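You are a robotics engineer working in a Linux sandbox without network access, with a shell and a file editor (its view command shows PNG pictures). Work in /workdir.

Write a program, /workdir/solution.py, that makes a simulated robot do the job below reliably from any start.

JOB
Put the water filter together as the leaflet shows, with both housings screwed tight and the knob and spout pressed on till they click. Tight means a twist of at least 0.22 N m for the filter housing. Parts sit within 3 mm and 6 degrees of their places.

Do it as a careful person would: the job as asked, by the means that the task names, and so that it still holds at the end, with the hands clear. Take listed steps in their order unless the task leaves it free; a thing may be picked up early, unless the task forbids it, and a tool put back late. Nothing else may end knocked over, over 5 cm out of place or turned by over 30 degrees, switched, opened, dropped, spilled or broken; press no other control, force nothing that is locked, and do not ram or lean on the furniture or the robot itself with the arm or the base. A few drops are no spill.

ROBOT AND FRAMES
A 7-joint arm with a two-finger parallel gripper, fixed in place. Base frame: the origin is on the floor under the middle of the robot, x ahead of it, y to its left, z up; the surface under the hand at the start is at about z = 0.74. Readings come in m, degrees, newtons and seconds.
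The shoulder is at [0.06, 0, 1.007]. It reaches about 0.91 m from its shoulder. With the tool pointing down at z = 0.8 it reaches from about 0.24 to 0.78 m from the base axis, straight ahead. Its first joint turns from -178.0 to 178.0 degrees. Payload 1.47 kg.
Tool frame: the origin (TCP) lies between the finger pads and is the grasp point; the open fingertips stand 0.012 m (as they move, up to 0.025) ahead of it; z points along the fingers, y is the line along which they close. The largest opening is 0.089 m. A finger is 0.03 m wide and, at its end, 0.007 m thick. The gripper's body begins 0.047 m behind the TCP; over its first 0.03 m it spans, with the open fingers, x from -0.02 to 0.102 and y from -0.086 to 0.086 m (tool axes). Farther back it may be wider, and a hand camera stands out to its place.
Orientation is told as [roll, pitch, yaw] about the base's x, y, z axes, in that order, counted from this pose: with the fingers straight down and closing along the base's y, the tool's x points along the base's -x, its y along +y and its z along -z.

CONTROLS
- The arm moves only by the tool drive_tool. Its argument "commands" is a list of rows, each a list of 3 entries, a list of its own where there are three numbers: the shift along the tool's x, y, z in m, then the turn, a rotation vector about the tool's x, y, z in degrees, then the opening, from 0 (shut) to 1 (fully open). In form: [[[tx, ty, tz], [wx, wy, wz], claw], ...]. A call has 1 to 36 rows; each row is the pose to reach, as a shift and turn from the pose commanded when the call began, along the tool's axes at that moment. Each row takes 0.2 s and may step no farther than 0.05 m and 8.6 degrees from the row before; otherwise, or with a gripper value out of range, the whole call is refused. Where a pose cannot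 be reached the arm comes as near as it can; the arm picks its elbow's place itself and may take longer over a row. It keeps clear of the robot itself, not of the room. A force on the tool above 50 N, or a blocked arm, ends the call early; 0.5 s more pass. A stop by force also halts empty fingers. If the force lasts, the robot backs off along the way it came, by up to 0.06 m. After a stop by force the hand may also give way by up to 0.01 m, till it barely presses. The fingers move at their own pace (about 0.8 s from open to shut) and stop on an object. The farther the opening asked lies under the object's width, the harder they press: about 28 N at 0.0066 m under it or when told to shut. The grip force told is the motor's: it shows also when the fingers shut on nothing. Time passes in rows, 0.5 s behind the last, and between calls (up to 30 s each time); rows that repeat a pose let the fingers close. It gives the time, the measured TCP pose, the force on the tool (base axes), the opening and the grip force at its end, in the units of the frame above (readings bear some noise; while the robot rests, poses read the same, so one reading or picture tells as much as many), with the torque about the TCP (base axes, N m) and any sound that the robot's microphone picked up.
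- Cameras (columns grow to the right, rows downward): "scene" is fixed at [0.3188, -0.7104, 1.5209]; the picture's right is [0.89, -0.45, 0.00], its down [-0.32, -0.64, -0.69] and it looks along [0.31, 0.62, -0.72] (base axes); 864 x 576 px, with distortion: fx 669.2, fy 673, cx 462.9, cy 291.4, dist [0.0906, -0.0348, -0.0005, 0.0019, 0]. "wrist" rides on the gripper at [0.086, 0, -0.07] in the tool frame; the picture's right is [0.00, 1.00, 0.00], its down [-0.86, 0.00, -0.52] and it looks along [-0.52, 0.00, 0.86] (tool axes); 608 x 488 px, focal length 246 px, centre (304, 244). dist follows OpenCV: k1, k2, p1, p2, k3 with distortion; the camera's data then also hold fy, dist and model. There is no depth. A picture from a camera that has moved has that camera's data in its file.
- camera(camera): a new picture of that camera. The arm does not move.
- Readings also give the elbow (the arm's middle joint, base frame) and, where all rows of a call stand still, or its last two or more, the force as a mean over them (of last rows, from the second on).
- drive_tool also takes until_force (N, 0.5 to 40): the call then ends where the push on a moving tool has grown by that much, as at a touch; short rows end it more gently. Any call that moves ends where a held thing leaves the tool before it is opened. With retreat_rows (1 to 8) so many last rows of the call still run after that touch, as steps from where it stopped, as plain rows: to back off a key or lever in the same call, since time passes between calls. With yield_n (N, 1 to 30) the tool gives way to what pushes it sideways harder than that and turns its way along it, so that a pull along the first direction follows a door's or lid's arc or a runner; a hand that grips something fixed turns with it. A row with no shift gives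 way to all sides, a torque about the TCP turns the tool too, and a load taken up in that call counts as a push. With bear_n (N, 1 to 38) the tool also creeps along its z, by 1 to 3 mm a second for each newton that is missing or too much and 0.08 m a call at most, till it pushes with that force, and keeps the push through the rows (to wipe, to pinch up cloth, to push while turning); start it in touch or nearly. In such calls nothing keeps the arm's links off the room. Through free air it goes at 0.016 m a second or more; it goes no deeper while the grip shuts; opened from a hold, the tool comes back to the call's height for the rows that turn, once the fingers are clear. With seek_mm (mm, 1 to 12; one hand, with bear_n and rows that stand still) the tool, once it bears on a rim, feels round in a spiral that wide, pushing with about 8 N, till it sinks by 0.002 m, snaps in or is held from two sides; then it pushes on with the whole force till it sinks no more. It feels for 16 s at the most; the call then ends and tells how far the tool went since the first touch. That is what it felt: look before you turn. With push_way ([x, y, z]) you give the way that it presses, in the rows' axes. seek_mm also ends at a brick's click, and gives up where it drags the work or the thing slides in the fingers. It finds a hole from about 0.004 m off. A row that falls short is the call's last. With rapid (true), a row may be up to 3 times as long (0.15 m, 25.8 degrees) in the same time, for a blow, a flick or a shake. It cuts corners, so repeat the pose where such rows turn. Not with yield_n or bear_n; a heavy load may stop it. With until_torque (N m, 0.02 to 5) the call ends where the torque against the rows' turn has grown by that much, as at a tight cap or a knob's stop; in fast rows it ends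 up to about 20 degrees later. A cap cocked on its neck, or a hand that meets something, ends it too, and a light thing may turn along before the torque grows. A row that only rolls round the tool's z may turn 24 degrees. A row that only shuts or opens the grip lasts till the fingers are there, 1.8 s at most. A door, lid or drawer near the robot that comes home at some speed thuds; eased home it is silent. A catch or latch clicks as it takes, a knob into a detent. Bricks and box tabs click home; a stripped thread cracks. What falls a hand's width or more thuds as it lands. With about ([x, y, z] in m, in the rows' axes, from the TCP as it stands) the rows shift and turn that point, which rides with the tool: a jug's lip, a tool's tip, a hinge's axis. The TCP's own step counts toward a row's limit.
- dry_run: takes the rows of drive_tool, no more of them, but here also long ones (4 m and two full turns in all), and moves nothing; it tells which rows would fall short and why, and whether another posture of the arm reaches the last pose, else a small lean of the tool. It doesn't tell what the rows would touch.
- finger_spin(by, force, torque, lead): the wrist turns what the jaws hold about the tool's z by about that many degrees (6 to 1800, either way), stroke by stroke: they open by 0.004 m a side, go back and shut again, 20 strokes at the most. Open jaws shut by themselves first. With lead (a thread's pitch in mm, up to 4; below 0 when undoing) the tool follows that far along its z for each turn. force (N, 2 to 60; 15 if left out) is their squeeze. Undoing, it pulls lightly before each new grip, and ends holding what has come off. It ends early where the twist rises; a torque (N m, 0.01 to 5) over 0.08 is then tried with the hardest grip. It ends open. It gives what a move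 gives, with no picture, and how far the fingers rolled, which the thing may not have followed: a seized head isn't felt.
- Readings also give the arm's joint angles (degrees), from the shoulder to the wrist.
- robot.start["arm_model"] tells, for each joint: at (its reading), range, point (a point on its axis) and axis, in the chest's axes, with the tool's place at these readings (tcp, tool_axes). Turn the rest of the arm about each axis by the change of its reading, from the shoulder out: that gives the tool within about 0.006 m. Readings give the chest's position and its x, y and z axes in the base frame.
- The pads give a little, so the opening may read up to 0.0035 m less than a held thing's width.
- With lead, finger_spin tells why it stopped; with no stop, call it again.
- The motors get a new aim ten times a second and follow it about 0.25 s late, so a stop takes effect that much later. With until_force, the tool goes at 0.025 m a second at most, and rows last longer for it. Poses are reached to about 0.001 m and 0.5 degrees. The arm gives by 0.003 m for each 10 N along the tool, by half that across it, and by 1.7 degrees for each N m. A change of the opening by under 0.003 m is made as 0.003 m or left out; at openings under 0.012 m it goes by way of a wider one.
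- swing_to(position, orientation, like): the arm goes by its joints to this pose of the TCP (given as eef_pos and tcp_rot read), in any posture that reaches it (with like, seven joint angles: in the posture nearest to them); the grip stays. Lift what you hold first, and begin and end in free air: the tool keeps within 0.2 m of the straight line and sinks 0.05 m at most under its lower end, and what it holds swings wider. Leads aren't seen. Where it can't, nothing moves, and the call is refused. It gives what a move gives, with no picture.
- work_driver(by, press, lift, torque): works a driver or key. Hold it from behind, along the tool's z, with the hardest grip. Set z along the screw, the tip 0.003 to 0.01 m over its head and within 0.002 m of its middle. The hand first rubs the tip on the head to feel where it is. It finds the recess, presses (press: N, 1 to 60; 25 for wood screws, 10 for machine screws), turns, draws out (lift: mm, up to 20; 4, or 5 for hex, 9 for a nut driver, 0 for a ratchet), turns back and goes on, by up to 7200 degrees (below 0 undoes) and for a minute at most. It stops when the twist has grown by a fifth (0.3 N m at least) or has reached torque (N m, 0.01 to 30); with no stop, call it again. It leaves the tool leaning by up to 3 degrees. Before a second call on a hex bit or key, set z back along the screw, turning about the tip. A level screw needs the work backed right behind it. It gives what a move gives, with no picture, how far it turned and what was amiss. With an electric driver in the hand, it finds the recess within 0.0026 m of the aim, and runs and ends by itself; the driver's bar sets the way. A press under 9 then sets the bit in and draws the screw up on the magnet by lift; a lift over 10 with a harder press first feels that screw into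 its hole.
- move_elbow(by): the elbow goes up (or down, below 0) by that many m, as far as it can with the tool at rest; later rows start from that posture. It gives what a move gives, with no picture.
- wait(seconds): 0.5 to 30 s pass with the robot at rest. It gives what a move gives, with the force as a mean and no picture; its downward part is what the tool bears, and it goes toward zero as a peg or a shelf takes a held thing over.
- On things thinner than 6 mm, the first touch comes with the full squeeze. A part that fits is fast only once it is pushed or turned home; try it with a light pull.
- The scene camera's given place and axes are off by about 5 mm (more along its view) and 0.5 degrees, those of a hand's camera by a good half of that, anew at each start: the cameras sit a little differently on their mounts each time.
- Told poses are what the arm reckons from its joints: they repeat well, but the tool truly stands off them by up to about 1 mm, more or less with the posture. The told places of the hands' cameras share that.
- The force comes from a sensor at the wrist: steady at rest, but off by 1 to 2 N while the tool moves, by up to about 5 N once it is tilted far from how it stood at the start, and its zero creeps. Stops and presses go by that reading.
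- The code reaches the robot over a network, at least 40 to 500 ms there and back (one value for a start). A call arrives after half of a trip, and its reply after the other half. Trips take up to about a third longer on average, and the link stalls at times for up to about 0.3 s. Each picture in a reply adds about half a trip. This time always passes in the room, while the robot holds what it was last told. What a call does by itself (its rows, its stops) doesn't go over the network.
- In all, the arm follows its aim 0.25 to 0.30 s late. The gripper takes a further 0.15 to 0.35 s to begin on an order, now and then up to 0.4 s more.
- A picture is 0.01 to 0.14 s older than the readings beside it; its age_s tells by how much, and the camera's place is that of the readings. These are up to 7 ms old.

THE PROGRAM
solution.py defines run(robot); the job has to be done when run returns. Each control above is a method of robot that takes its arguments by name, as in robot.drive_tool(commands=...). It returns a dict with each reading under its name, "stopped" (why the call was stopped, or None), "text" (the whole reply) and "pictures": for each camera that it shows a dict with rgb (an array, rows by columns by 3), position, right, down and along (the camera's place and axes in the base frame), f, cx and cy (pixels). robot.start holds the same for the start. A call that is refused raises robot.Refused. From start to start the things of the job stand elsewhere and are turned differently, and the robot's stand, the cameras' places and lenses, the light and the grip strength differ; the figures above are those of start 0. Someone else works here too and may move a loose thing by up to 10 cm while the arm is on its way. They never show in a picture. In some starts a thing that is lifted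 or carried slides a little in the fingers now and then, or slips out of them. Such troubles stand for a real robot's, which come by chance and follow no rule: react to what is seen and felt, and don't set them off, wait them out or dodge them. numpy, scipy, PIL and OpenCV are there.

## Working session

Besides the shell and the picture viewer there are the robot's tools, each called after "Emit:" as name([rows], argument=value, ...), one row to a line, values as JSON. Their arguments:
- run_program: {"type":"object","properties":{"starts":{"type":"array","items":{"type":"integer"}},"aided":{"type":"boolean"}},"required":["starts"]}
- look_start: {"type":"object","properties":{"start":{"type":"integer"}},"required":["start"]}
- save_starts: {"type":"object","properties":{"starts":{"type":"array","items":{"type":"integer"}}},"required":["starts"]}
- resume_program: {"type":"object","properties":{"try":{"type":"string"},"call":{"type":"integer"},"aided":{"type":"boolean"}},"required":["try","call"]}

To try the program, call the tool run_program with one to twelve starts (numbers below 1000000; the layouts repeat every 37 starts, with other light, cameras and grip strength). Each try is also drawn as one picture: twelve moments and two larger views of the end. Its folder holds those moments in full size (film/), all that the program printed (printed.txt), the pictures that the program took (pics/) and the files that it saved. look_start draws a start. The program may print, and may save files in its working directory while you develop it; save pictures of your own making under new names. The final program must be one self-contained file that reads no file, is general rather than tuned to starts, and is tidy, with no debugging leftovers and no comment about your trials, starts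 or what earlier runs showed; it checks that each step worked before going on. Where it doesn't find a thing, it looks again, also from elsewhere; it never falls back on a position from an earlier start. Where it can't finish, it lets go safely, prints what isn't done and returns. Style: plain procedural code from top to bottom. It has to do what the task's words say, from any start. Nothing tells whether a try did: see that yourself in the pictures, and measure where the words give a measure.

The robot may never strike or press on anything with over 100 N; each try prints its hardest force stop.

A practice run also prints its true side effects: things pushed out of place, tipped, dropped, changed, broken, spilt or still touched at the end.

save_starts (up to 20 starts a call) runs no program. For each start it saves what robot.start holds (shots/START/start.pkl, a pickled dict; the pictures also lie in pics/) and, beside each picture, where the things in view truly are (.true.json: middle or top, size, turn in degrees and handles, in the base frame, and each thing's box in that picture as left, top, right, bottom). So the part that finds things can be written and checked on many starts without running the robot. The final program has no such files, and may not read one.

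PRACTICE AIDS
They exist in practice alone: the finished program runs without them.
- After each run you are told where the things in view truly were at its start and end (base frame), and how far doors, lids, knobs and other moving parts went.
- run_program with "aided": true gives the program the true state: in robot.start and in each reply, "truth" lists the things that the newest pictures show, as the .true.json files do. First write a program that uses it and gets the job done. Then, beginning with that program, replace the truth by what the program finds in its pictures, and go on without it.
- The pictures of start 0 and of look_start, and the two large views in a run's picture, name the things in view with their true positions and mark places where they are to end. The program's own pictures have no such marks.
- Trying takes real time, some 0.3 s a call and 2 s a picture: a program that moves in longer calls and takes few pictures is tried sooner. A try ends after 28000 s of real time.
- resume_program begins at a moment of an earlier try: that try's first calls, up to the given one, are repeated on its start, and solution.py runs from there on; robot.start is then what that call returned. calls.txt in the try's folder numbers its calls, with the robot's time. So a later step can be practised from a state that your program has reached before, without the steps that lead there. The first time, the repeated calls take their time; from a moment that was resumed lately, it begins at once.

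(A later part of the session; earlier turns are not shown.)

Emit:
run_program(starts=[0], aided=true)

```text
start 0: the program ran to its end; ended at 37 s after 23 calls; force stops 0; side effects: none; picture: runs/004_start0/film.png
truly, at the start (base frame, m): sealing ring middle [0.59, -0.345, 0.754], turned -90.0 degrees; white filter cartridge middle [0.515, -0.017, 0.787], turned 167.0 degrees; sealing ring middle [0.59, -0.435, 0.754], turned -90.0 degrees; black filter cartridge middle [0.803, -0.045, 0.787], turned 32.0 degrees; filter housing middle [0.764, 0.11, 0.768], turned 89.0 degrees; filter housing middle [0.531, 0.176, 0.768], turned -22.0 degrees; spout middle [0.767, -0.08, 0.751], turned -67.0 degrees; tap knob middle [0.736, -0.208, 0.751], turned 24.0 degrees
truly, at the end (base frame, m): sealing ring middle [0.59, -0.345, 0.754], turned -90.0 degrees; white filter cartridge middle [0.511, 0.053, 0.759], turned -178.0 degrees; sealing ring middle [0.59, -0.435, 0.754], turned -90.0 degrees; black filter cartridge middle [0.803, -0.045, 0.787], turned 32.0 degrees; filter housing middle [0.764, 0.11, 0.768], turned 89.0 degrees; filter housing middle [0.531, 0.176, 0.768], turned -22.0 degrees; spout middle [0.767, -0.08, 0.751], turned -67.0 degrees; tap knob middle [0.736, -0.208, 0.751], turned 24.0 degrees
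pos: [0.7429, -0.0899, 0.8693]
tcp_rot: [0.1, 5.8, -0.2]
force: [0.1, 0.3, -0.2]
moment: [-0.05, 0.02, 0.01]
width: 0.0889
finger_force: 0.0
joint angles: [-5.1, 72.2, -14.2, 18.5, 12.6, 95.5, 170.6]
elbow: [0.3521, -0.039, 1.0478]
chest position: [-0.0001, 0.0001, 1.0068]
chest axes: [[1.0, 0.0, 0.0], [0.0, 1.0, 0.0], [0.0, 0.0, 1.0]]
time_s: 23.3
eef_pos: [0.5238, 0.1761, 0.873]
tcp_rot: [0.0, 6.3, 0.0]
force: [-0.5, 0.3, -0.3]
moment: [-0.05, -0.06, 0.01]
width: 0.0889
finger_force: 0.0
joint angles: [-13.6, 18.7, 36.5, 112.5, -10.2, 58.6, -152.3]
elbow: [0.197, -0.001, 1.271]
chest position: [-0.0001, 0.0001, 1.0068]
chest axes: [[1.0, 0.0, 0.0], [0.0, 1.0, 0.0], [0.0, 0.0, 1.0]]
time_s: 26.3
eef_pos: [0.8326, -0.1788, 0.9712]
tcp_rot: [0.1, -33.8, 0.1]
force: [0.0, -0.4, 0.0]
moment: [0.05, -0.01, 0.03]
width: 0.0889
finger_force: 0.1
joint angles: [-48.1, 69.5, 77.7, 58.6, -71.7, 57.2, -170.1]
elbow: [0.2842, -0.1731, 1.0992]
chest position: [-0.0001, 0.0001, 1.0068]
chest axes: [[1.0, 0.0, 0.0], [0.0, 1.0, 0.0], [0.0, 0.0, 1.0]]
time_s: 27.8
eef_pos: [0.8324, -0.0182, 0.9712]
tcp_rot: [0.0, -33.8, 0.1]
force: [0.2, -0.3, -0.2]
moment: [0.07, -0.02, 0.03]
width: 0.0889
finger_force: 0.0
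joint angles: [-39.7, 62.5, 72.2, 69.0, -73.7, 54.4, -150.9]
elbow: [0.298, -0.1321, 1.1279]
chest position: [-0.0001, 0.0002, 1.0068]
chest axes: [[1.0, 0.0002, 0.0], [-0.0002, 1.0, 0.0], [0.0, 0.0, 1.0]]
time_s: 30.5
eef_pos: [0.6085, -0.1795, 0.8382]
tcp_rot: [0.0, -23.8, 0.0]
force: [-0.3, 0.1, 0.5]
moment: [-0.02, -0.02, -0.01]
width: 0.0889
finger_force: 0.1
joint angles: [-87.5, 54.4, 73.8, 117.6, -73.5, 39.7, -154.8]
elbow: [0.1211, -0.2441, 1.1661]
chest position: [-0.0001, 0.0001, 1.0068]
chest axes: [[1.0, 0.0, 0.0], [0.0, 1.0, 0.0], [0.0, 0.0, 1.0]]
time_s: 34.2
eef_pos: [0.6267, 0.0356, 0.8444]
tcp_rot: [0.1, -28.9, -70.1]
force: [-0.3, -0.2, 0.2]
moment: [0.03, -0.04, 0.02]
width: 0.0889
finger_force: 0.0
joint angles: [-19.6, 31.3, 38.1, 105.5, -57.1, 61.3, -61.5]
elbow: [0.2479, -0.033, 1.2362]
chest position: [-0.0001, 0.0001, 1.0068]
chest axes: [[1.0, 0.0, 0.0], [0.0, 1.0, 0.0], [0.0, 0.0, 1.0]]
time_s: 36.6
eef_pos: [0.5525, 0.2362, 0.8732]
tcp_rot: [-0.1, -18.8, -109.8]
force: [-0.4, -0.1, 0.4]
moment: [0.02, -0.06, 0.01]
width: 0.0889
finger_force: 0.0
joint angles: [14.1, 33.1, 21.3, 88.0, -22.9, 77.8, -28.2]
elbow: [0.2501, 0.0668, 1.2262]
chest position: [-0.0001, 0.0001, 1.0068]
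chest axes: [[1.0, 0.0, 0.0], [0.0, 1.0, 0.0], [0.0, 0.0, 1.0]]
```

```bash
cd /workdir; ls runs/004_start0 runs/004_start0/pics; cat runs/004_start0/calls.txt | head -30; head -40 runs/004_start0/printed.txt; cat > dev/mont.py <<'E'
import sys
from PIL import Image
def mont(files,out,cols=3,scale=1.0,crop=None):
    ims=[Image.open(f).convert('RGB') for f in files]
    if crop: ims=[i.crop(crop) for i in ims]
    w=int(max(i.width for i in ims)*scale);h=int(max(i.height for i in ims)*scale)
    rows=(len(ims)+cols-1)//cols
    M=Image.new('RGB',(w*cols,h*rows))
    for k,i in enumerate(ims):
        M.paste(i.resize((int(i.width*scale),int(i.height*scale)),Image.LANCZOS),((k%cols)*w,(k//cols)*h))
    M.save(out)
if __name__=='__main__':
    mont(sys.argv[3:],'/tmp/m.png',int(sys.argv[1]),float(sys.argv[2]))
E
python3 dev/mont.py 3 1 $(ls runs/004_start0/pics/*wrist.png | head -7 | tail -6)
```

```text
runs/004_start0:
calls.txt
film
film.png
log.pkl
pics
printed.txt
solution.py

runs/004_start0/pics:
000_scene.json
000_scene.png
000_wrist.json
000_wrist.png
003_wrist.json
003_wrist.png
005_wrist.json
005_wrist.png
007_wrist.json
007_wrist.png
010_wrist.json
010_wrist.png
013_wrist.json
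013_wrist.png
016_wrist.json
016_wrist.png
018_wrist.json
018_wrist.png
020_wrist.json
020_wrist.png
023_wrist.json
023_wrist.png
025_wrist.json
025_wrist.png
028_wrist.json
028_wrist.png
1 6.9 s swing_to
2 7.0 s camera
3 9.2 s swing_to
4 9.4 s camera
5 10.7 s swing_to
6 10.8 s camera
7 12.5 s swing_to
8 12.7 s camera
9 15.2 s swing_to
10 15.3 s camera
11 23.3 s swing_to
12 23.4 s camera
13 26.3 s swing_to
14 26.4 s camera
15 27.8 s swing_to
16 27.9 s camera
17 30.5 s swing_to
18 30.6 s camera
19 34.2 s swing_to
20 34.3 s camera
21 36.6 s swing_to
22 36.8 s camera
time_s: 0.0
eef_pos: [0.3939, 0.2433, 1.0798]
tcp_rot: [0.0, 0.0, 0.0]
force: [0.0, 0.0, 0.0]
moment: [0.0, 0.0, 0.0]
width: 0.0889
finger_force: 0.1
joint angles: [44.0, -12.9, -6.9, 111.8, -1.6, 80.9, -142.5]
elbow: [0.054, -0.0152, 1.3041]
chest position: [-0.0001, 0.0001, 1.0068]
chest axes: [[1.0, 0.0, 0.0], [0.0, 1.0, 0.0], [0.0, 0.0, 1.0]]
time_s: 6.9
eef_pos: [0.6516, -0.0794, 0.9586]
tcp_rot: [0.1, 21.1, 0.2]
force: [-0.4, 0.3, 0.2]
moment: [-0.04, -0.07, 0.03]
width: 0.0889
finger_force: 0.1
joint angles: [-4.9, 63.1, -9.4, 19.2, 5.2, 118.7, 170.8]
elbow: [0.3431, -0.033, 1.0929]
chest position: [-0.0001, 0.0001, 1.0068]
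chest axes: [[1.0, 0.0, 0.0], [0.0, 1.0, 0.0], [0.0, 0.0, 1.0]]
dict_keys(['stopped', 'text', 'taken', 'truth', 'pictures']) taken
time_s: 9.2
eef_pos: [0.6521, -0.0003, 0.873]
tcp_rot: [0.1, 11.3, 0.0]
force: [0.1, -0.3, -0.2]
moment: [0.04, 0.02, 0.0]
width: 0.0889
finger_force: 0.1
joint angles: [39.0, 59.9, -69.0, 73.6, 50.0, 91.3, 154.2]
elbow: [0.2949, 0.127, 1.1368]
chest position: [-0.0001, 0.0001, 1.0068]
chest axes: [[1.0, 0.0, 0.0], [0.0, 1.0, 0.0], [0.0, 0.0, 1.0]]
time_s: 10.7
eef_pos: [0.6585, -0.1605, 0.8537]
tcp_rot: [0.3, 11.3, 0.0]
force: [-0.4, -0.2, -0.3]
moment: [0.02, -0.04, 0.01]
width: 0.0889
```

View /tmp/m.png

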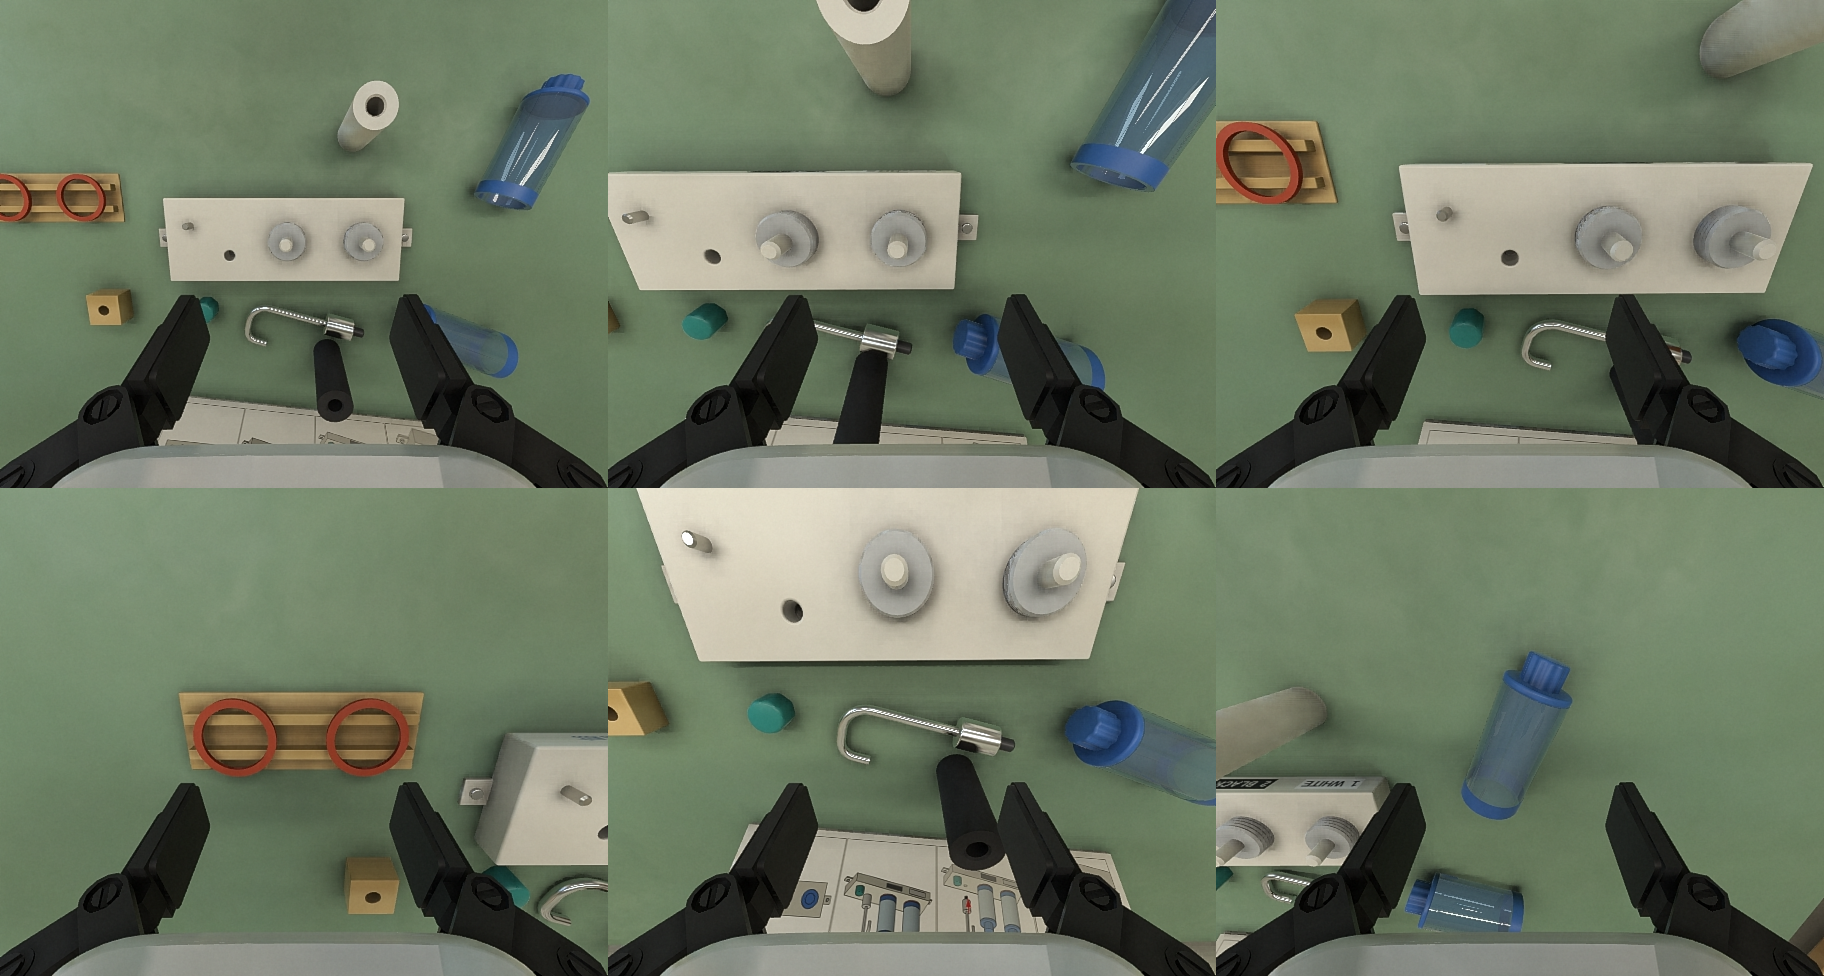

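```bash
cd /workdir; P=runs/004_start0/pics; python3 - <<'E'
from PIL import Image
P='runs/004_start0/pics/'
M=Image.new('RGB',(1824,976))
for k,f in enumerate(['018','020']):
    M.paste(Image.open(P+f+'_wrist.png').rotate(180).resize((912,732),Image.LANCZOS),(k*912,0))
M.crop((0,0,1824,732)).save('/tmp/a.png')
M=Image.new('RGB',(1824,488))
for k,f in enumerate(['023','025','028']):
    M.paste(Image.open(P+f+'_wrist.png').rotate(180),(k*608,0))
M.save('/tmp/b.png')
E
```

```text
(no output)
```

View /tmp/a.png

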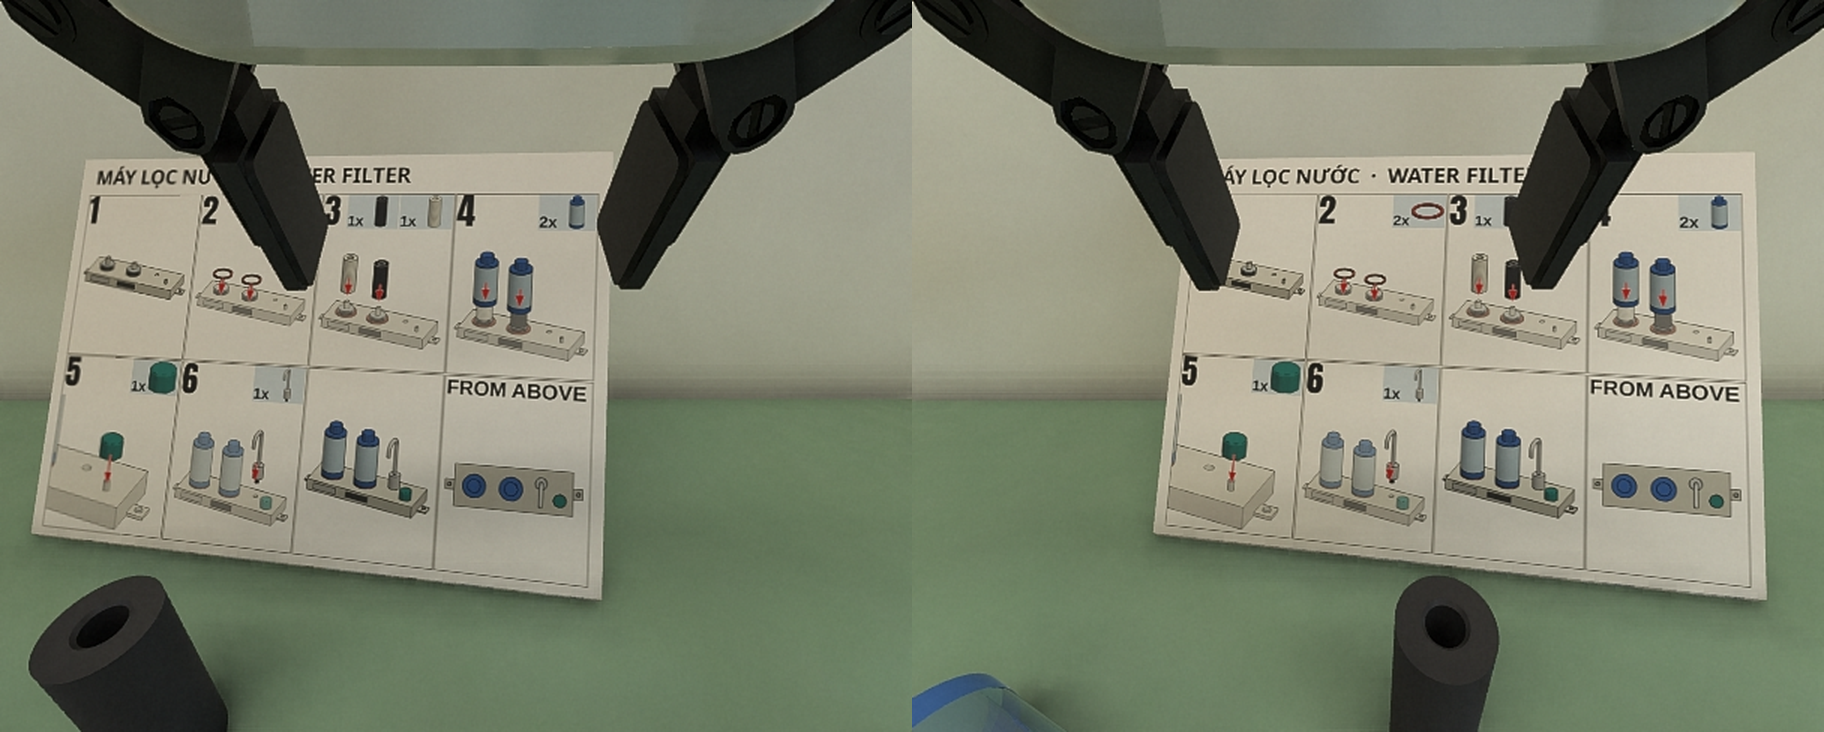

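View /tmp/b.png

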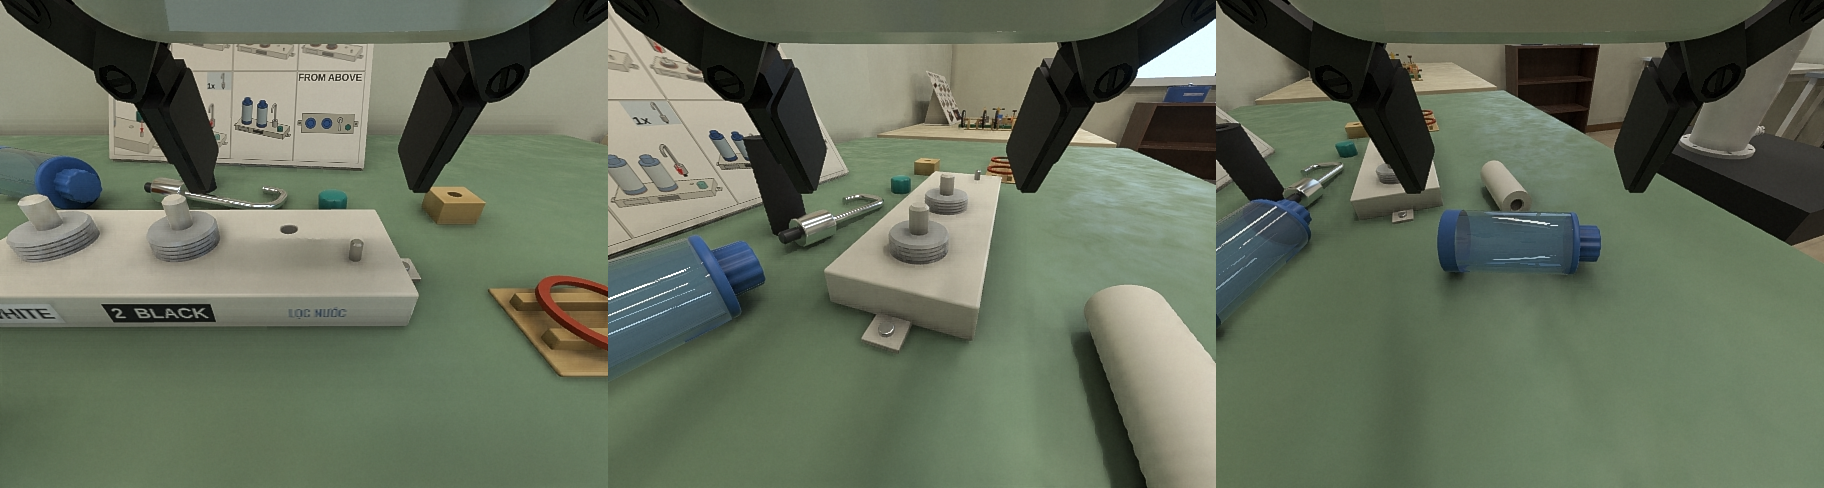

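```bash
cd /workdir; cat > /tmp/k.py <<'E'
import pickle,numpy as np
from scipy.spatial.transform import Rotation as Rot
np.set_printoptions(precision=4,suppress=True,linewidth=200)
def zero(m):
    P=np.array(m['point']);A=np.array(m['axis']);A/=np.linalg.norm(A,axis=1)[:,None];t=np.array(m['tcp']);X=np.array(m['tool_axes'])
    q=-np.radians(m['at'])
    for i in range(7):
        R=Rot.from_rotvec(A[i]*q[i]).as_matrix()
        P[i+1:]=(P[i+1:]-P[i])@R.T+P[i];A[i+1:]=A[i+1:]@R.T;t=R@(t-P[i])+P[i];X=X@R.T
    return P,A,t,X
for i in [0,1,20,23]:
    s=pickle.load(open(f'shots/{i}/start.pkl','rb'))
    P,A,t,X=zero(s['arm_model'])
    if i<2: print(np.c_[P,A]);print(X)
    print(t,s['arm_model']['range'])
R0=np.diag([-1.,1,-1])
for i in range(0,37,2):
    s=pickle.load(open(f'shots/{i}/start.pkl','rb'))
    w=s['wrist'];R=Rot.from_euler('xyz',s['tcp_rot'],degrees=True).as_matrix()@R0
    print(i,s['chest position'],s['tcp_rot'],R.T@(w['position']-s['eef_pos']),R.T@w['along'],R.T@w['right'],w['f'],w['cx'],w['cy'],w['rgb'].shape,'dist' in w,s['scene']['rgb'].shape,s['scene']['f'],s['scene'].get('model'),s['width'])
print(s.keys())
E
python3 /tmp/k.py
```

```text
[[ 0.06    0.      0.      0.      0.      1.    ]
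 [ 0.06    0.      0.     -0.0001  1.      0.    ]
 [ 0.06   -0.0001  0.293   0.     -0.      1.    ]
 [ 0.1125  0.      0.293  -0.      1.      0.    ]
 [ 0.0351  0.      0.6355  0.     -0.      1.    ]
 [ 0.0351  0.      0.6355  0.      1.      0.    ]
 [-0.041  -0.      0.7325  0.0001  0.      1.    ]]
[[-1.     -0.      0.0001]
 [ 0.     -1.      0.    ]
 [ 0.0001  0.      1.    ]]
[-0.041  -0.0001  0.8823] [[-175.0, 175.0], [-116.0, 118.0], [-175.0, 175.0], [-3.0, 181.0], [-175.0, 175.0], [-95.0, 178.0], [-175.0, 175.0]]
[[ 0.06    0.      0.      0.      0.      1.    ]
 [ 0.06    0.      0.      0.      1.      0.    ]
 [ 0.06   -0.0001  0.293  -0.     -0.      1.    ]
 [ 0.1126 -0.      0.293   0.0001  1.      0.    ]
 [ 0.0351  0.      0.6355  0.      0.      1.    ]
 [ 0.0351  0.      0.6355  0.0001  1.     -0.0001]
 [-0.0409  0.0001  0.7324  0.     -0.      1.    ]]
[[-1.      0.0001  0.    ]
 [-0.0001 -1.     -0.    ]
 [ 0.     -0.      1.    ]]
[-0.0409  0.0001  0.8822] [[-175.0, 175.0], [-116.0, 118.0], [-175.0, 175.0], [-3.0, 181.0], [-175.0, 175.0], [-95.0, 178.0], [-175.0, 175.0]]
[-0.041   0.      0.8823] [[-175.0, 175.0], [-116.0, 118.0], [-175.0, 175.0], [-3.0, 181.0], [-175.0, 175.0], [-95.0, 178.0], [-175.0, 175.0]]
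[-0.0411 -0.0001  0.8822] [[-175.0, 175.0], [-116.0, 118.0], [-175.0, 175.0], [-3.0, 181.0], [-175.0, 175.0], [-95.0, 178.0], [-175.0, 175.0]]Traceback (most recent call last):
  File "/tmp/k.py", line 19, in <module>
    w=s['wrist'];R=Rot.from_euler('xyz',s['tcp_rot'],degrees=True).as_matrix()@R0
      ~^^^^^^^^^
KeyError: 'wrist'
```

```bash
cd /workdir; sed -i "s/w=s\['wrist'\]/s['scene']=s['pictures']['scene'];w=s['pictures']['wrist']/" /tmp/k.py; python3 /tmp/k.py | tail -20
```

```text
0 [-0.0001, 0.0001, 1.0068] [0.0, 0.0, 0.0] [ 0.0855 -0.0003 -0.0702] [-0.5174 -0.0008  0.8557] [-0.002   1.     -0.0003] 246.3 304.0 244.0 (488, 608, 3) False (576, 864, 3) 669.2 radial 0.0889
2 [-0.0001, 0.0, 1.007] [0.0, 0.0, 0.0] [ 0.0864  0.0007 -0.0699] [-0.5162  0.0004  0.8565] [ 0.0002  1.     -0.0003] 246.3 304.0 244.0 (488, 608, 3) False (576, 864, 3) 642.1 radial 0.0888
4 [0.0001, -0.0001, 1.0071] [0.0, -0.1, 0.1] [ 0.0873  0.0001 -0.0701] [-0.517   0.0007  0.856 ] [-0.0011  1.     -0.0016] 246.3 304.0 244.0 (488, 608, 3) False (576, 864, 3) 652.5 radial 0.0888
6 [0.0001, 0.0001, 1.007] [0.1, 0.1, 0.1] [ 0.087   0.0005 -0.0699] [-0.5175  0.0005  0.8557] [0.0012 1.     0.0001] 246.3 304.0 244.0 (488, 608, 3) False (576, 864, 3) 625.3 radial 0.0888
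8 [0.0001, -0.0, 1.0071] [0.0, 0.0, 0.0] [ 0.086   0.0005 -0.0699] [-0.5176  0.0006  0.8556] [0.0012 1.     0.0001] 246.3 304.0 244.0 (488, 608, 3) False (576, 864, 3) 676.8 radial 0.0889
10 [0.0001, 0.0001, 1.007] [0.0, 0.0, 0.0] [ 0.0857 -0.0001 -0.0701] [-0.5192  0.0011  0.8546] [-0.0032  1.     -0.0032] 246.3 304.0 244.0 (488, 608, 3) False (576, 864, 3) 800.8 radial 0.0887
12 [-0.0001, -0.0, 1.007] [0.1, 0.1, 0.0] [ 0.0857  0.0007 -0.0698] [-0.5175 -0.0003  0.8557] [-0.001   1.     -0.0002] 246.3 304.0 244.0 (488, 608, 3) False (576, 864, 3) 800.8 radial 0.0888
14 [-0.0, -0.0002, 1.0071] [-0.1, 0.0, 0.0] [ 0.0867  0.0006 -0.0703] [-0.5172  0.0031  0.8559] [ 0.0014  1.     -0.0026] 246.3 304.0 244.0 (488, 608, 3) False (576, 864, 3) 698.3 radial 0.0889
16 [0.0001, -0.0001, 1.0072] [0.0, 0.0, 0.2] [ 0.0854  0.0005 -0.0701] [-0.516  -0.0002  0.8566] [-0.0006  1.      0.    ] 246.3 304.0 244.0 (488, 608, 3) False (576, 864, 3) 774.6 radial 0.0888
18 [-0.0001, -0.0001, 1.0072] [-0.1, -0.1, 0.1] [ 0.087  -0.0002 -0.0702] [-0.5174  0.0005  0.8558] [ 0.0005  1.     -0.0002] 246.3 304.0 244.0 (488, 608, 3) False (576, 864, 3) 738.8 radial 0.0889
20 [0.0001, 0.0001, 1.0069] [0.0, 0.0, 0.0] [ 0.086  -0.001  -0.0702] [-0.5155 -0.0009  0.8569] [-0.0009  1.      0.0004] 246.3 304.0 244.0 (488, 608, 3) False (576, 864, 3) 689.9 radial 0.0888
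22 [-0.0001, 0.0001, 1.0068] [0.0, 0.0, 0.0] [ 0.086   0.0006 -0.07  ] [-0.5183  0.0001  0.8552] [0.0013 1.     0.0006] 246.3 304.0 244.0 (488, 608, 3) False (576, 864, 3) 752.6 radial 0.0888
24 [-0.0, -0.0, 1.007] [0.0, 0.0, 0.1] [ 0.087  -0.0008 -0.0703] [-0.5176 -0.0006  0.8557] [-0.0014  1.     -0.0002] 246.3 304.0 244.0 (488, 608, 3) False (576, 864, 3) 551.7 radial 0.0888
26 [-0.0001, -0.0001, 1.0071] [0.0, 0.0, 0.0] [ 0.086  -0.0011 -0.07  ] [-0.517   0.0016  0.856 ] [ 0.0008  1.     -0.0014] 246.3 304.0 244.0 (488, 608, 3) False (576, 864, 3) 629.7 radial 0.0887
28 [0.0003, -0.0001, 1.007] [0.0, 0.0, 0.1] [ 0.0865  0.0012 -0.07  ] [-0.5162  0.001   0.8565] [-0.0005  1.     -0.0015] 246.3 304.0 244.0 (488, 608, 3) False (576, 864, 3) 590.8 radial 0.0888
30 [-0.0001, -0.0001, 1.007] [0.0, 0.0, 0.1] [ 0.0865  0.001  -0.0701] [-0.5161 -0.0002  0.8565] [-0.0005  1.      0.    ] 246.3 304.0 244.0 (488, 608, 3) False (576, 864, 3) 667.7 radial 0.0888
32 [0.0, 0.0002, 1.0067] [0.0, 0.0, 0.1] [ 0.0873  0.0003 -0.0701] [-0.5169  0.0001  0.856 ] [0.0008 1.     0.0004] 246.3 304.0 244.0 (488, 608, 3) False (576, 864, 3) 644.5 radial 0.0888
34 [-0.0, -0.0001, 1.0072] [0.0, 0.0, 0.1] [ 0.0874 -0.0001 -0.0697] [-0.5176 -0.0002  0.8556] [-0.001   1.     -0.0004] 246.3 304.0 244.0 (488, 608, 3) False (576, 864, 3) 800.8 radial 0.0887
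36 [-0.0, 0.0001, 1.007] [-0.1, 0.1, 0.0] [ 0.0871 -0.0001 -0.07  ] [-0.5186  0.0008  0.8551] [-0.0006  1.     -0.0012] 246.3 304.0 244.0 (488, 608, 3) False (576, 864, 3) 763.6 radial 0.0887
dict_keys(['stopped', 'text', 'time_s', 'eef_pos', 'tcp_rot', 'force', 'moment', 'width', 'finger_force', 'joint angles', 'elbow', 'chest position', 'chest axes', 'pictures', 'arm_model', 'scene'])
```

```bash
cd /workdir; cat > dev/kin.py <<'E'
import numpy as np
from scipy.spatial.transform import Rotation as Rot
R0=np.diag([-1.,1,-1])
JP=np.array([[0.06,0,0],[0.06,0,0],[0.06,0,0.293],[0.1125,0,0.293],[0.035,0,0.6355],[0.035,0,0.6355],[-0.041,0,0.7325]])+[0,0,1.007]
JA=np.array([[0,0,1],[0,1,0],[0,0,1],[0,1,0],[0,0,1],[0,1,0],[0,0,1.]])
def fk(qd):
    R=np.eye(3);t=np.zeros(3)
    for i in range(7):
        Ri=Rot.from_rotvec(JA[i]*np.radians(qd[i])).as_matrix()
        t=t+R@(JP[i]-Ri@JP[i]);R=R@Ri
    return R@np.diag([-1.,-1,1]),R@np.array([-0.041,0,0.8823+1.007])+t
def Rof(r): return Rot.from_euler('xyz',r['tcp_rot'],degrees=True).as_matrix()@R0
E
cat > /tmp/k.py <<'E'
import sys;sys.path.insert(0,'dev')
from kin import *
import pickle,re,json
np.set_printoptions(precision=2,suppress=True,linewidth=200)
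L=pickle.load(open('runs/004_start0/log.pkl','rb'))
T=open('runs/004_start0/printed.txt').read()
g=lambda k:[json.loads(x) for x in re.findall(k+r': (\[.*\])',T)][1:]
for p,r,q,l in zip(g('eef_pos'),g('tcp_rot'),g('joint angles'),L):
    R=Rof({'tcp_rot':r});w=l['pictures']['wrist'];Rf,pf=fk(q)
    print(1e3*(pf-p),np.degrees(Rot.from_matrix(Rf@R.T).as_rotvec()),1e3*R.T@(w['position']-p),1e3*R.T@w['along'],1e3*R.T@w['right'])
print({k:v for k,v in w.items() if k!='rgb'})
E
python3 /tmp/k.py
```

```text
[0.03 0.1  0.63] [-0.03 -0.1  -0.02] [ 85.22   0.01 -70.02] [-517.48   -0.5   855.79] [  -1.78 1000.     -0.55]
[-0.33  0.51 -0.15] [0.03 0.05 0.08] [ 84.91   0.22 -69.71] [-518.6    -0.09  855.06] [  -1.8  1000.     -0.96]
[-0.23 -0.24  0.21] [ 0.    0.04 -0.04] [ 85.16  -0.43 -70.99] [-518.23   -1.98  855.24] [  -2.49 1000.01    0.86]
[ 0.52  0.43 -0.  ] [ 0.03 -0.08  0.08] [ 85.94  -0.13 -69.25] [-517.25    0.31  855.83] [  -1.1  1000.     -0.92]
[ 0.15 -0.67  0.07] [-0.07 -0.06  0.  ] [ 85.21  -0.45 -70.05] [-517.8    -0.1   855.45] [  -1.18 1000.01   -0.59]
[-0.39  0.62 -0.21] [-0.03 -0.04  0.1 ] [ 85.5   -0.2  -70.04] [-517.52   -0.7   855.68] [  -1.49 1000.     -0.16]
[ 0.01 -0.69  0.2 ] [-0.04 -0.09 -0.05] [ 85.32   0.21 -69.39] [-517.98   -1.57  855.43] [  -1.79 1000.      0.78]
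[ 0.14  0.3  -0.24] [ 0.05 -0.03 -0.03] [ 85.29   0.09 -69.61] [-517.92   -0.48  855.51] [  -0.65 1000.      0.19]
[ 0.1  -0.69  0.01] [-0.02 -0.01 -0.15] [ 85.29   0.2  -69.53] [-516.71   -2.1   856.23] [  -2.2  1000.      0.97]
[0.21 0.19 0.2 ] [-0.05  0.04  0.03] [ 85.61   1.07 -69.76] [-516.44   -2.19  856.33] [  -1.92 1000.01    1.32]
[-0.25  0.16 -0.66] [0.   0.07 0.01] [ 86.41   1.13 -69.77] [-516.8    -1.81  856.23] [  -1.43 1000.      1.17]
{'position': array([0.59, 0.33, 0.91]), 'right': array([ 0.94, -0.34, -0.  ]), 'down': array([-0.22, -0.61,  0.77]), 'along': array([-0.26, -0.72, -0.64]), 'f': 246.3, 'cx': 304.0, 'cy': 244.0, 'age_s': 0.103}
```

```bash
cd /workdir; cat > dev/base0.py <<'E'
import numpy as np, pickle
from scipy.spatial.transform import Rotation as Rot
np.set_printoptions(precision=4,suppress=True,linewidth=200)
R0=np.diag([-1.,1,-1])
JP=np.array([[0.06,0,0],[0.06,0,0],[0.06,0,0.293],[0.1125,0,0.293],[0.035,0,0.6355],[0.035,0,0.6355],[-0.041,0,0.7325]])+[0,0,1.007]
LIM=np.radians([[-175,175],[-116,118],[-175,175],[-3,181],[-175,175],[-95,178],[-175,175]])
SH=np.array([0.06,0,1.007])
def rz(a):
    a=np.asarray(a,float);c,s,o=np.cos(a),np.sin(a),np.zeros_like(a)
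    return np.stack([c,-s,o,s,c,o,o,o,o+1],-1).reshape(a.shape+(3,3))
def ry(a):
    a=np.asarray(a,float);c,s,o=np.cos(a),np.sin(a),np.zeros_like(a)
    return np.stack([c,o,s,o,o+1,o,-s,o,c],-1).reshape(a.shape+(3,3))
def fk(q):
    R2=rz(q[...,0])@ry(q[...,1]);R3=R2@rz(q[...,2]);e=SH+R3@[0.0525,0,0.293]
    R4=R3@ry(q[...,3]);w=e+R4@[-0.0775,0,0.3425]
    R6=R4@rz(q[...,4])@ry(q[...,5]);p=w+R6@[-0.076,0,0.2468]
    return R6@rz(q[...,6]+np.pi),p
def ik(R,p):
    q7=np.radians(np.arange(-170,171,2.))
    R6=R@rz(-q7-np.pi);w=p-R6@[-0.076,0,0.2468]-SH;d=np.linalg.norm(w,axis=-1)
    a,b=np.hypot(.0525,.293),np.hypot(.0775,.3425)
    c=(d*d-a*a-b*b)/(2*a*b);ok=c<0.998
    q4=np.arccos(np.clip(c,-1,1))+np.arctan2(.0525,.293)+np.arctan2(.0775,.3425)
    u=ry(-q4)@[0.0525,0,0.293]+[-0.0775,0,0.3425]
    v=np.einsum('nji,nj->ni',R6,w)
    s=-v[:,1]/u[:,0];ok&=np.abs(s)<1
    out=[]
    for q5 in (np.arcsin(np.clip(s,-1,1)),np.pi-np.arcsin(np.clip(s,-1,1))):
        q6=np.arctan2(u[:,0]*np.cos(q5),u[:,2])-np.arctan2(v[:,0],v[:,2])
        R3=R6@ry(-q6)@rz(-q5)@ry(-q4)
        q1=np.arctan2(R3[:,1,2],R3[:,0,2]);q2=np.arccos(np.clip(R3[:,2,2],-1,1));q3=np.arctan2(R3[:,2,1],-R3[:,2,0])
        for q in (np.stack([q1,q2,q3,q4,q5,q6,q7],-1),np.stack([q1+np.pi,-q2,q3+np.pi,q4,q5,q6,q7],-1)):
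            q=(q+np.pi)%(2*np.pi)-np.pi
            out.append(q[ok&((q>LIM[:,0]+.05)&(q<LIM[:,1]-.05)).all(1)])
    q=np.concatenate(out)
    if not len(q): return None
    return q[np.argmin(q[:,2]**2+.3*q[:,4]**2)]
def Rof(r): return Rot.from_euler('xyz',r['tcp_rot'],degrees=True).as_matrix()@R0
def eul(R): return Rot.from_matrix(R@R0).as_euler('xyz',degrees=True).tolist()
S={}
def note(r):
    if 'eef_pos' in r: S['r']=r;S['R']=Rof(r);S['p']=np.array(r['eef_pos'])
    return r
def swing(robot,R,p):
    q=ik(R,np.array(p))
    if q is None: print('no ik',p);return None
    r=note(robot.swing_to(position=list(map(float,p)),orientation=eul(R),like=np.degrees(q).tolist()))
    print('swing t',r['time_s'],np.round(np.degrees(q),1),np.round(r['joint angles']-np.degrees(q),1),1e3*(S['p']-p),r['stopped'])
    return r
def line(robot,R,p,claw,step=0.03,hold=0,**kw):
    d=S['R'].T@(np.array(p)-S['p']);w=Rot.from_matrix(S['R'].T@R).as_rotvec(degrees=True)
    n=int(max(1,np.ceil(np.linalg.norm(d)/step),np.ceil(np.linalg.norm(w)/7)))
    rows=[[(d*k/n).tolist(),(w*k/n).tolist(),claw] for k in list(range(1,n+1))+[n]*hold]
    r=note(robot.drive_tool(commands=rows,**kw))
    print('line t',r['time_s'],S['p'],'err',np.round(1e3*(S['p']-p),1),r['tcp_rot'],'F',r['force'],'M',r['moment'],'w',r['width'],r['finger_force'],r['joint angles'],r['stopped'],[k for k in r if k not in KEYS],list(r['pictures']))
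    return r
KEYS=['stopped','text','time_s','eef_pos','tcp_rot','force','moment','width','finger_force','joint angles','elbow','chest position','chest axes','pictures','truth']
def tool(az,tilt,spin=180):
    return rz(np.radians(az))@ry(np.radians(-tilt))@rz(np.radians(spin))@R0
def campose(target,dist,R):
    return np.array(target)-dist*R@np.array([-0.5174,0,0.8557])-R@np.array([0.086,0,-0.07])
LOG=[]
def shot(robot,cam='wrist',wait=True):
    if wait: note(robot.wait(seconds=0.5))
    r=robot.camera(camera=cam)
    LOG.append(dict(pic=r['pictures'][cam],cam=cam,truth=r.get('truth'),r={k:v for k,v in S['r'].items() if k!='pictures'}))
    pickle.dump(LOG,open('log.pkl','wb'))
    if cam=='wrist':
        w=r['pictures'][cam];print('   cam',len(LOG)-1,np.round(1e3*S['R'].T@(w['position']-S['p']),1),np.round(1e3*S['R'].T@w['along'],1),np.round(1e3*(fk(np.radians(S['r']['joint angles']))[1]-S['p']),1))
E
cat > dev/ex2.py <<'E'
def run(robot):
    note(robot.start)
    def view(t,d,az,tilt,spin):
        R=tool(az,tilt,spin);p=campose(t,d,R)
        if swing(robot,R,p): shot(robot)
    swing(robot,tool(0,0,180),[0.5,0,1.05])
    line(robot,tool(0,0,180),[0.55,0,1.0],1)
    print(S['r']['text'])
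    B=[0.645,-0.08,0.772]
    for az,tilt,spin in [(0,0,180),(0,25,180),(0,0,90),(0,0,30),(0,25,120),(0,25,240),(0,0,270),(0,0,330),(0,55,180),(0,0,180)]:
        view(B,0.23,az,tilt,spin)
    for t in ([0.59,-0.37,0.755],[0.72,-0.26,0.755],[0.76,-0.08,0.75],[0.53,0.176,0.768]):
        for az,tilt,spin in [(0,25,180),(0,10,90),(0,10,270),(0,55,180)]:
            view(t,0.24 if t[1]>-0.2 else 0.2,az,tilt,spin)
    sc=robot.start['pictures']['scene']
    swing(robot,tool(0,0,180),[0.5,-0.2,1.1])
    c=sc['position']+0.36*sc['along']
    z=sc['down'];
    for x in (sc['right'],-sc['right'],sc['along'],-sc['along']):
        R=np.c_[x,np.cross(z,x),z]
        if swing(robot,R,c+0.08*z):
            shot(robot,'scene')
            if x@sc['along']>0.5:
                line(robot,S['R'],S['p'],0.35,hold=4);shot(robot,'scene');shot(robot);line(robot,S['R'],S['p'],1,hold=4)
E
cat dev/base0.py dev/ex2.py > solution.py; python3 -c "
exec(open('solution.py').read())
R=tool(10,25,150);q=ik(R,np.array([.6,.1,.85]));print(np.degrees(q),fk(q),R)
print(fk(np.radians([44.0, -12.9, -6.9, 111.8, -1.6, 80.9, -142.5])))"
```

```text
[  9.5975  13.2677   0.7521 132.2753  -1.7988   9.4628  32.    ] (array([[ 0.8598, -0.2959,  0.4162],
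       [-0.3561, -0.9316,  0.0734],
       [ 0.366 , -0.2113, -0.9063]]), array([0.6 , 0.1 , 0.85])) [[ 0.8598 -0.2959  0.4162]
 [-0.3561 -0.9316  0.0734]
 [ 0.366  -0.2113 -0.9063]]
(array([[-1.    , -0.0004,  0.002 ],
       [-0.0004,  1.    ,  0.0006],
       [-0.002 ,  0.0006, -1.    ]]), array([0.3939, 0.2435, 1.0806]))
```

Emit:
run_program(starts=[0], aided=true)

```text
start 0: the program ran to its end; ended at 148 s after 99 calls; force stops 0; side effects: none; picture: runs/005_start0/film.png
truly, at the start (base frame, m): sealing ring middle [0.59, -0.345, 0.754], turned -90.0 degrees; white filter cartridge middle [0.515, -0.017, 0.787], turned 167.0 degrees; sealing ring middle [0.59, -0.435, 0.754], turned -90.0 degrees; black filter cartridge middle [0.803, -0.045, 0.787], turned 32.0 degrees; filter housing middle [0.764, 0.11, 0.768], turned 89.0 degrees; filter housing middle [0.531, 0.176, 0.768], turned -22.0 degrees; spout middle [0.767, -0.08, 0.751], turned -67.0 degrees; tap knob middle [0.736, -0.208, 0.751], turned 24.0 degrees
truly, at the end (base frame, m): sealing ring middle [0.59, -0.345, 0.754], turned -90.0 degrees; white filter cartridge middle [0.515, -0.017, 0.787], turned 167.0 degrees; sealing ring middle [0.59, -0.435, 0.754], turned -90.0 degrees; filter housing middle [0.531, 0.176, 0.768], turned -22.0 degrees; spout middle [0.767, -0.08, 0.751], turned -67.0 degrees; tap knob middle [0.736, -0.208, 0.751], turned 24.0 degrees
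 0.  -1.3 -0.   1.3 -0.  -0.7] [ 0.3064 -0.224  -0.0115] None
   cam 19 [ 86.4  -1.1 -69.9] [-517.    -0.6  856.1] [0.  0.2 0.2]
swing t 93.7 [ -4.   37.9   0.4  80.1   0.5  52.  -94. ] [-0.  -0.  -0.1 -0.   0.2  0.1 -0.2] [ 0.0064 -0.176   0.1885] None
   cam 20 [ 86.1   1.  -70.1] [-516.9   -1.5  856.1] [-0.3 -0.5  0.2]
swing t 97.8 [-15.5  29.5   2.1 131.3 -18.2 -36.2   6. ] [ 0.  -0.2  0.2  0.2  0.6  0.2 -0.5] [-0.7099  0.2     0.4842] None
   cam 21 [ 86.8   0.2 -68.8] [-516.3   -0.2  856.4] [ 0.2  0.7 -0.4]
swing t 101.2 [ 17.7  -5.    4.9 141.6 -24.7  21.9  44. ] [ 2.4 -0.  -2.4 -0.  -0.3  0.1 -0. ] [-0.1902 -0.3    -0.1189] None
   cam 22 [ 87.1  -0.2 -69.7] [-516.8   -0.2  856.1] [-0.2  0.8  0.5]
swing t 104.9 [ 25.6  -1.7  -7.4 133.2  -5.3  39.  112. ] [-10.4   0.2  10.3  -0.2   0.7   0.2  -0.3] [ 0.4064  0.276  -0.1115] None
   cam 23 [ 86.3  -1.2 -69.8] [-516.7   -0.5  856.2] [-0.1  0.1 -0.2]
swing t 110.3 [ 26.8   3.6   0.3 126.8  -7.   40.9 -58. ] [-9.4  0.2  9.5 -0.3 -0.9  0.5  0.7] [-0.0936  0.024   0.4885] None
   cam 24 [ 86.2   1.3 -69.9] [-517.5   -1.   855.7] [ 0.3 -0.7 -0.3]
swing t 114.3 [ 57.6  10.7  -3.5 161.2  59.  -50.   -8. ] [-0.9  0.2  0.8  0.2 -0.3 -0.3  0.3] [-0.3099  0.2    -0.5158] None
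   cam 25 [ 86.8   0.2 -69.1] [-516.5   -0.8  856.3] [-0.1 -0.1  0.3]
swing t 119.0 [-46.8   1.5  22.8  93.5  -0.6  85.1 -24. ] [ 10.1  -0.1 -10.3  -0.    0.3   0.2  -0.1] [-0.4  0.3  0. ] None
swing t 120.7 [-36.3  22.9  -9.3  62.6 -40.3  80.7 -16. ] [-3.3 -0.3  4.8  0.  -1.9  0.7  0.6] [-0.572  0.176 -0.92 ] None
swing t 126.3 [-36.3  22.9  -9.3  62.6 -40.3  80.7 164. ] [ 3.7  0.2 -5.5  0.1  2.4 -0.7 -1.1] [-0.172  0.676  0.28 ] None
swing t 133.8 [ -36.3   22.9   -9.3   62.6  -40.3   80.7 -106. ] [-2.1  0.   3.1 -0.3 -1.3  0.7  0.2] [0.028 0.076 0.18 ] None
line t 137.7 [ 0.4056 -0.5385  1.2065] err [0. 0. 0.] [-0.2, -45.9, -116.5] F [-0.3, -0.6, -0.1] M [0.03, -0.02, -0.01] w 0.031 0.1 [-38.4, 22.9, -6.2, 62.3, -41.6, 81.4, -105.8] None ['mean force', "joints allow a turn about the tool's z of"] []
   cam 30 [ 86.4   1.1 -70.2] [-517.2   -2.   855.8] [-0.1 -0.2 -0.5]
line t 142.8 [ 0.4055 -0.5385  1.2065] err [-0.1  0.   0. ] [-0.2, -45.9, -116.5] F [-0.1, -0.4, 0.0] M [0.02, -0.01, -0.02] w 0.0886 0.0 [-38.4, 22.9, -6.2, 62.3, -41.6, 81.4, -105.8] None ['mean force', "joints allow a turn about the tool's z of"] []
swing t 147.1 [-36.3  22.9  -9.3  62.6 -40.3  80.7  74. ] [ 0.1  0.3 -0.2 -0.4  0.1  0.3 -0.2] [ 0.428 -0.024 -0.32 ] None
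```

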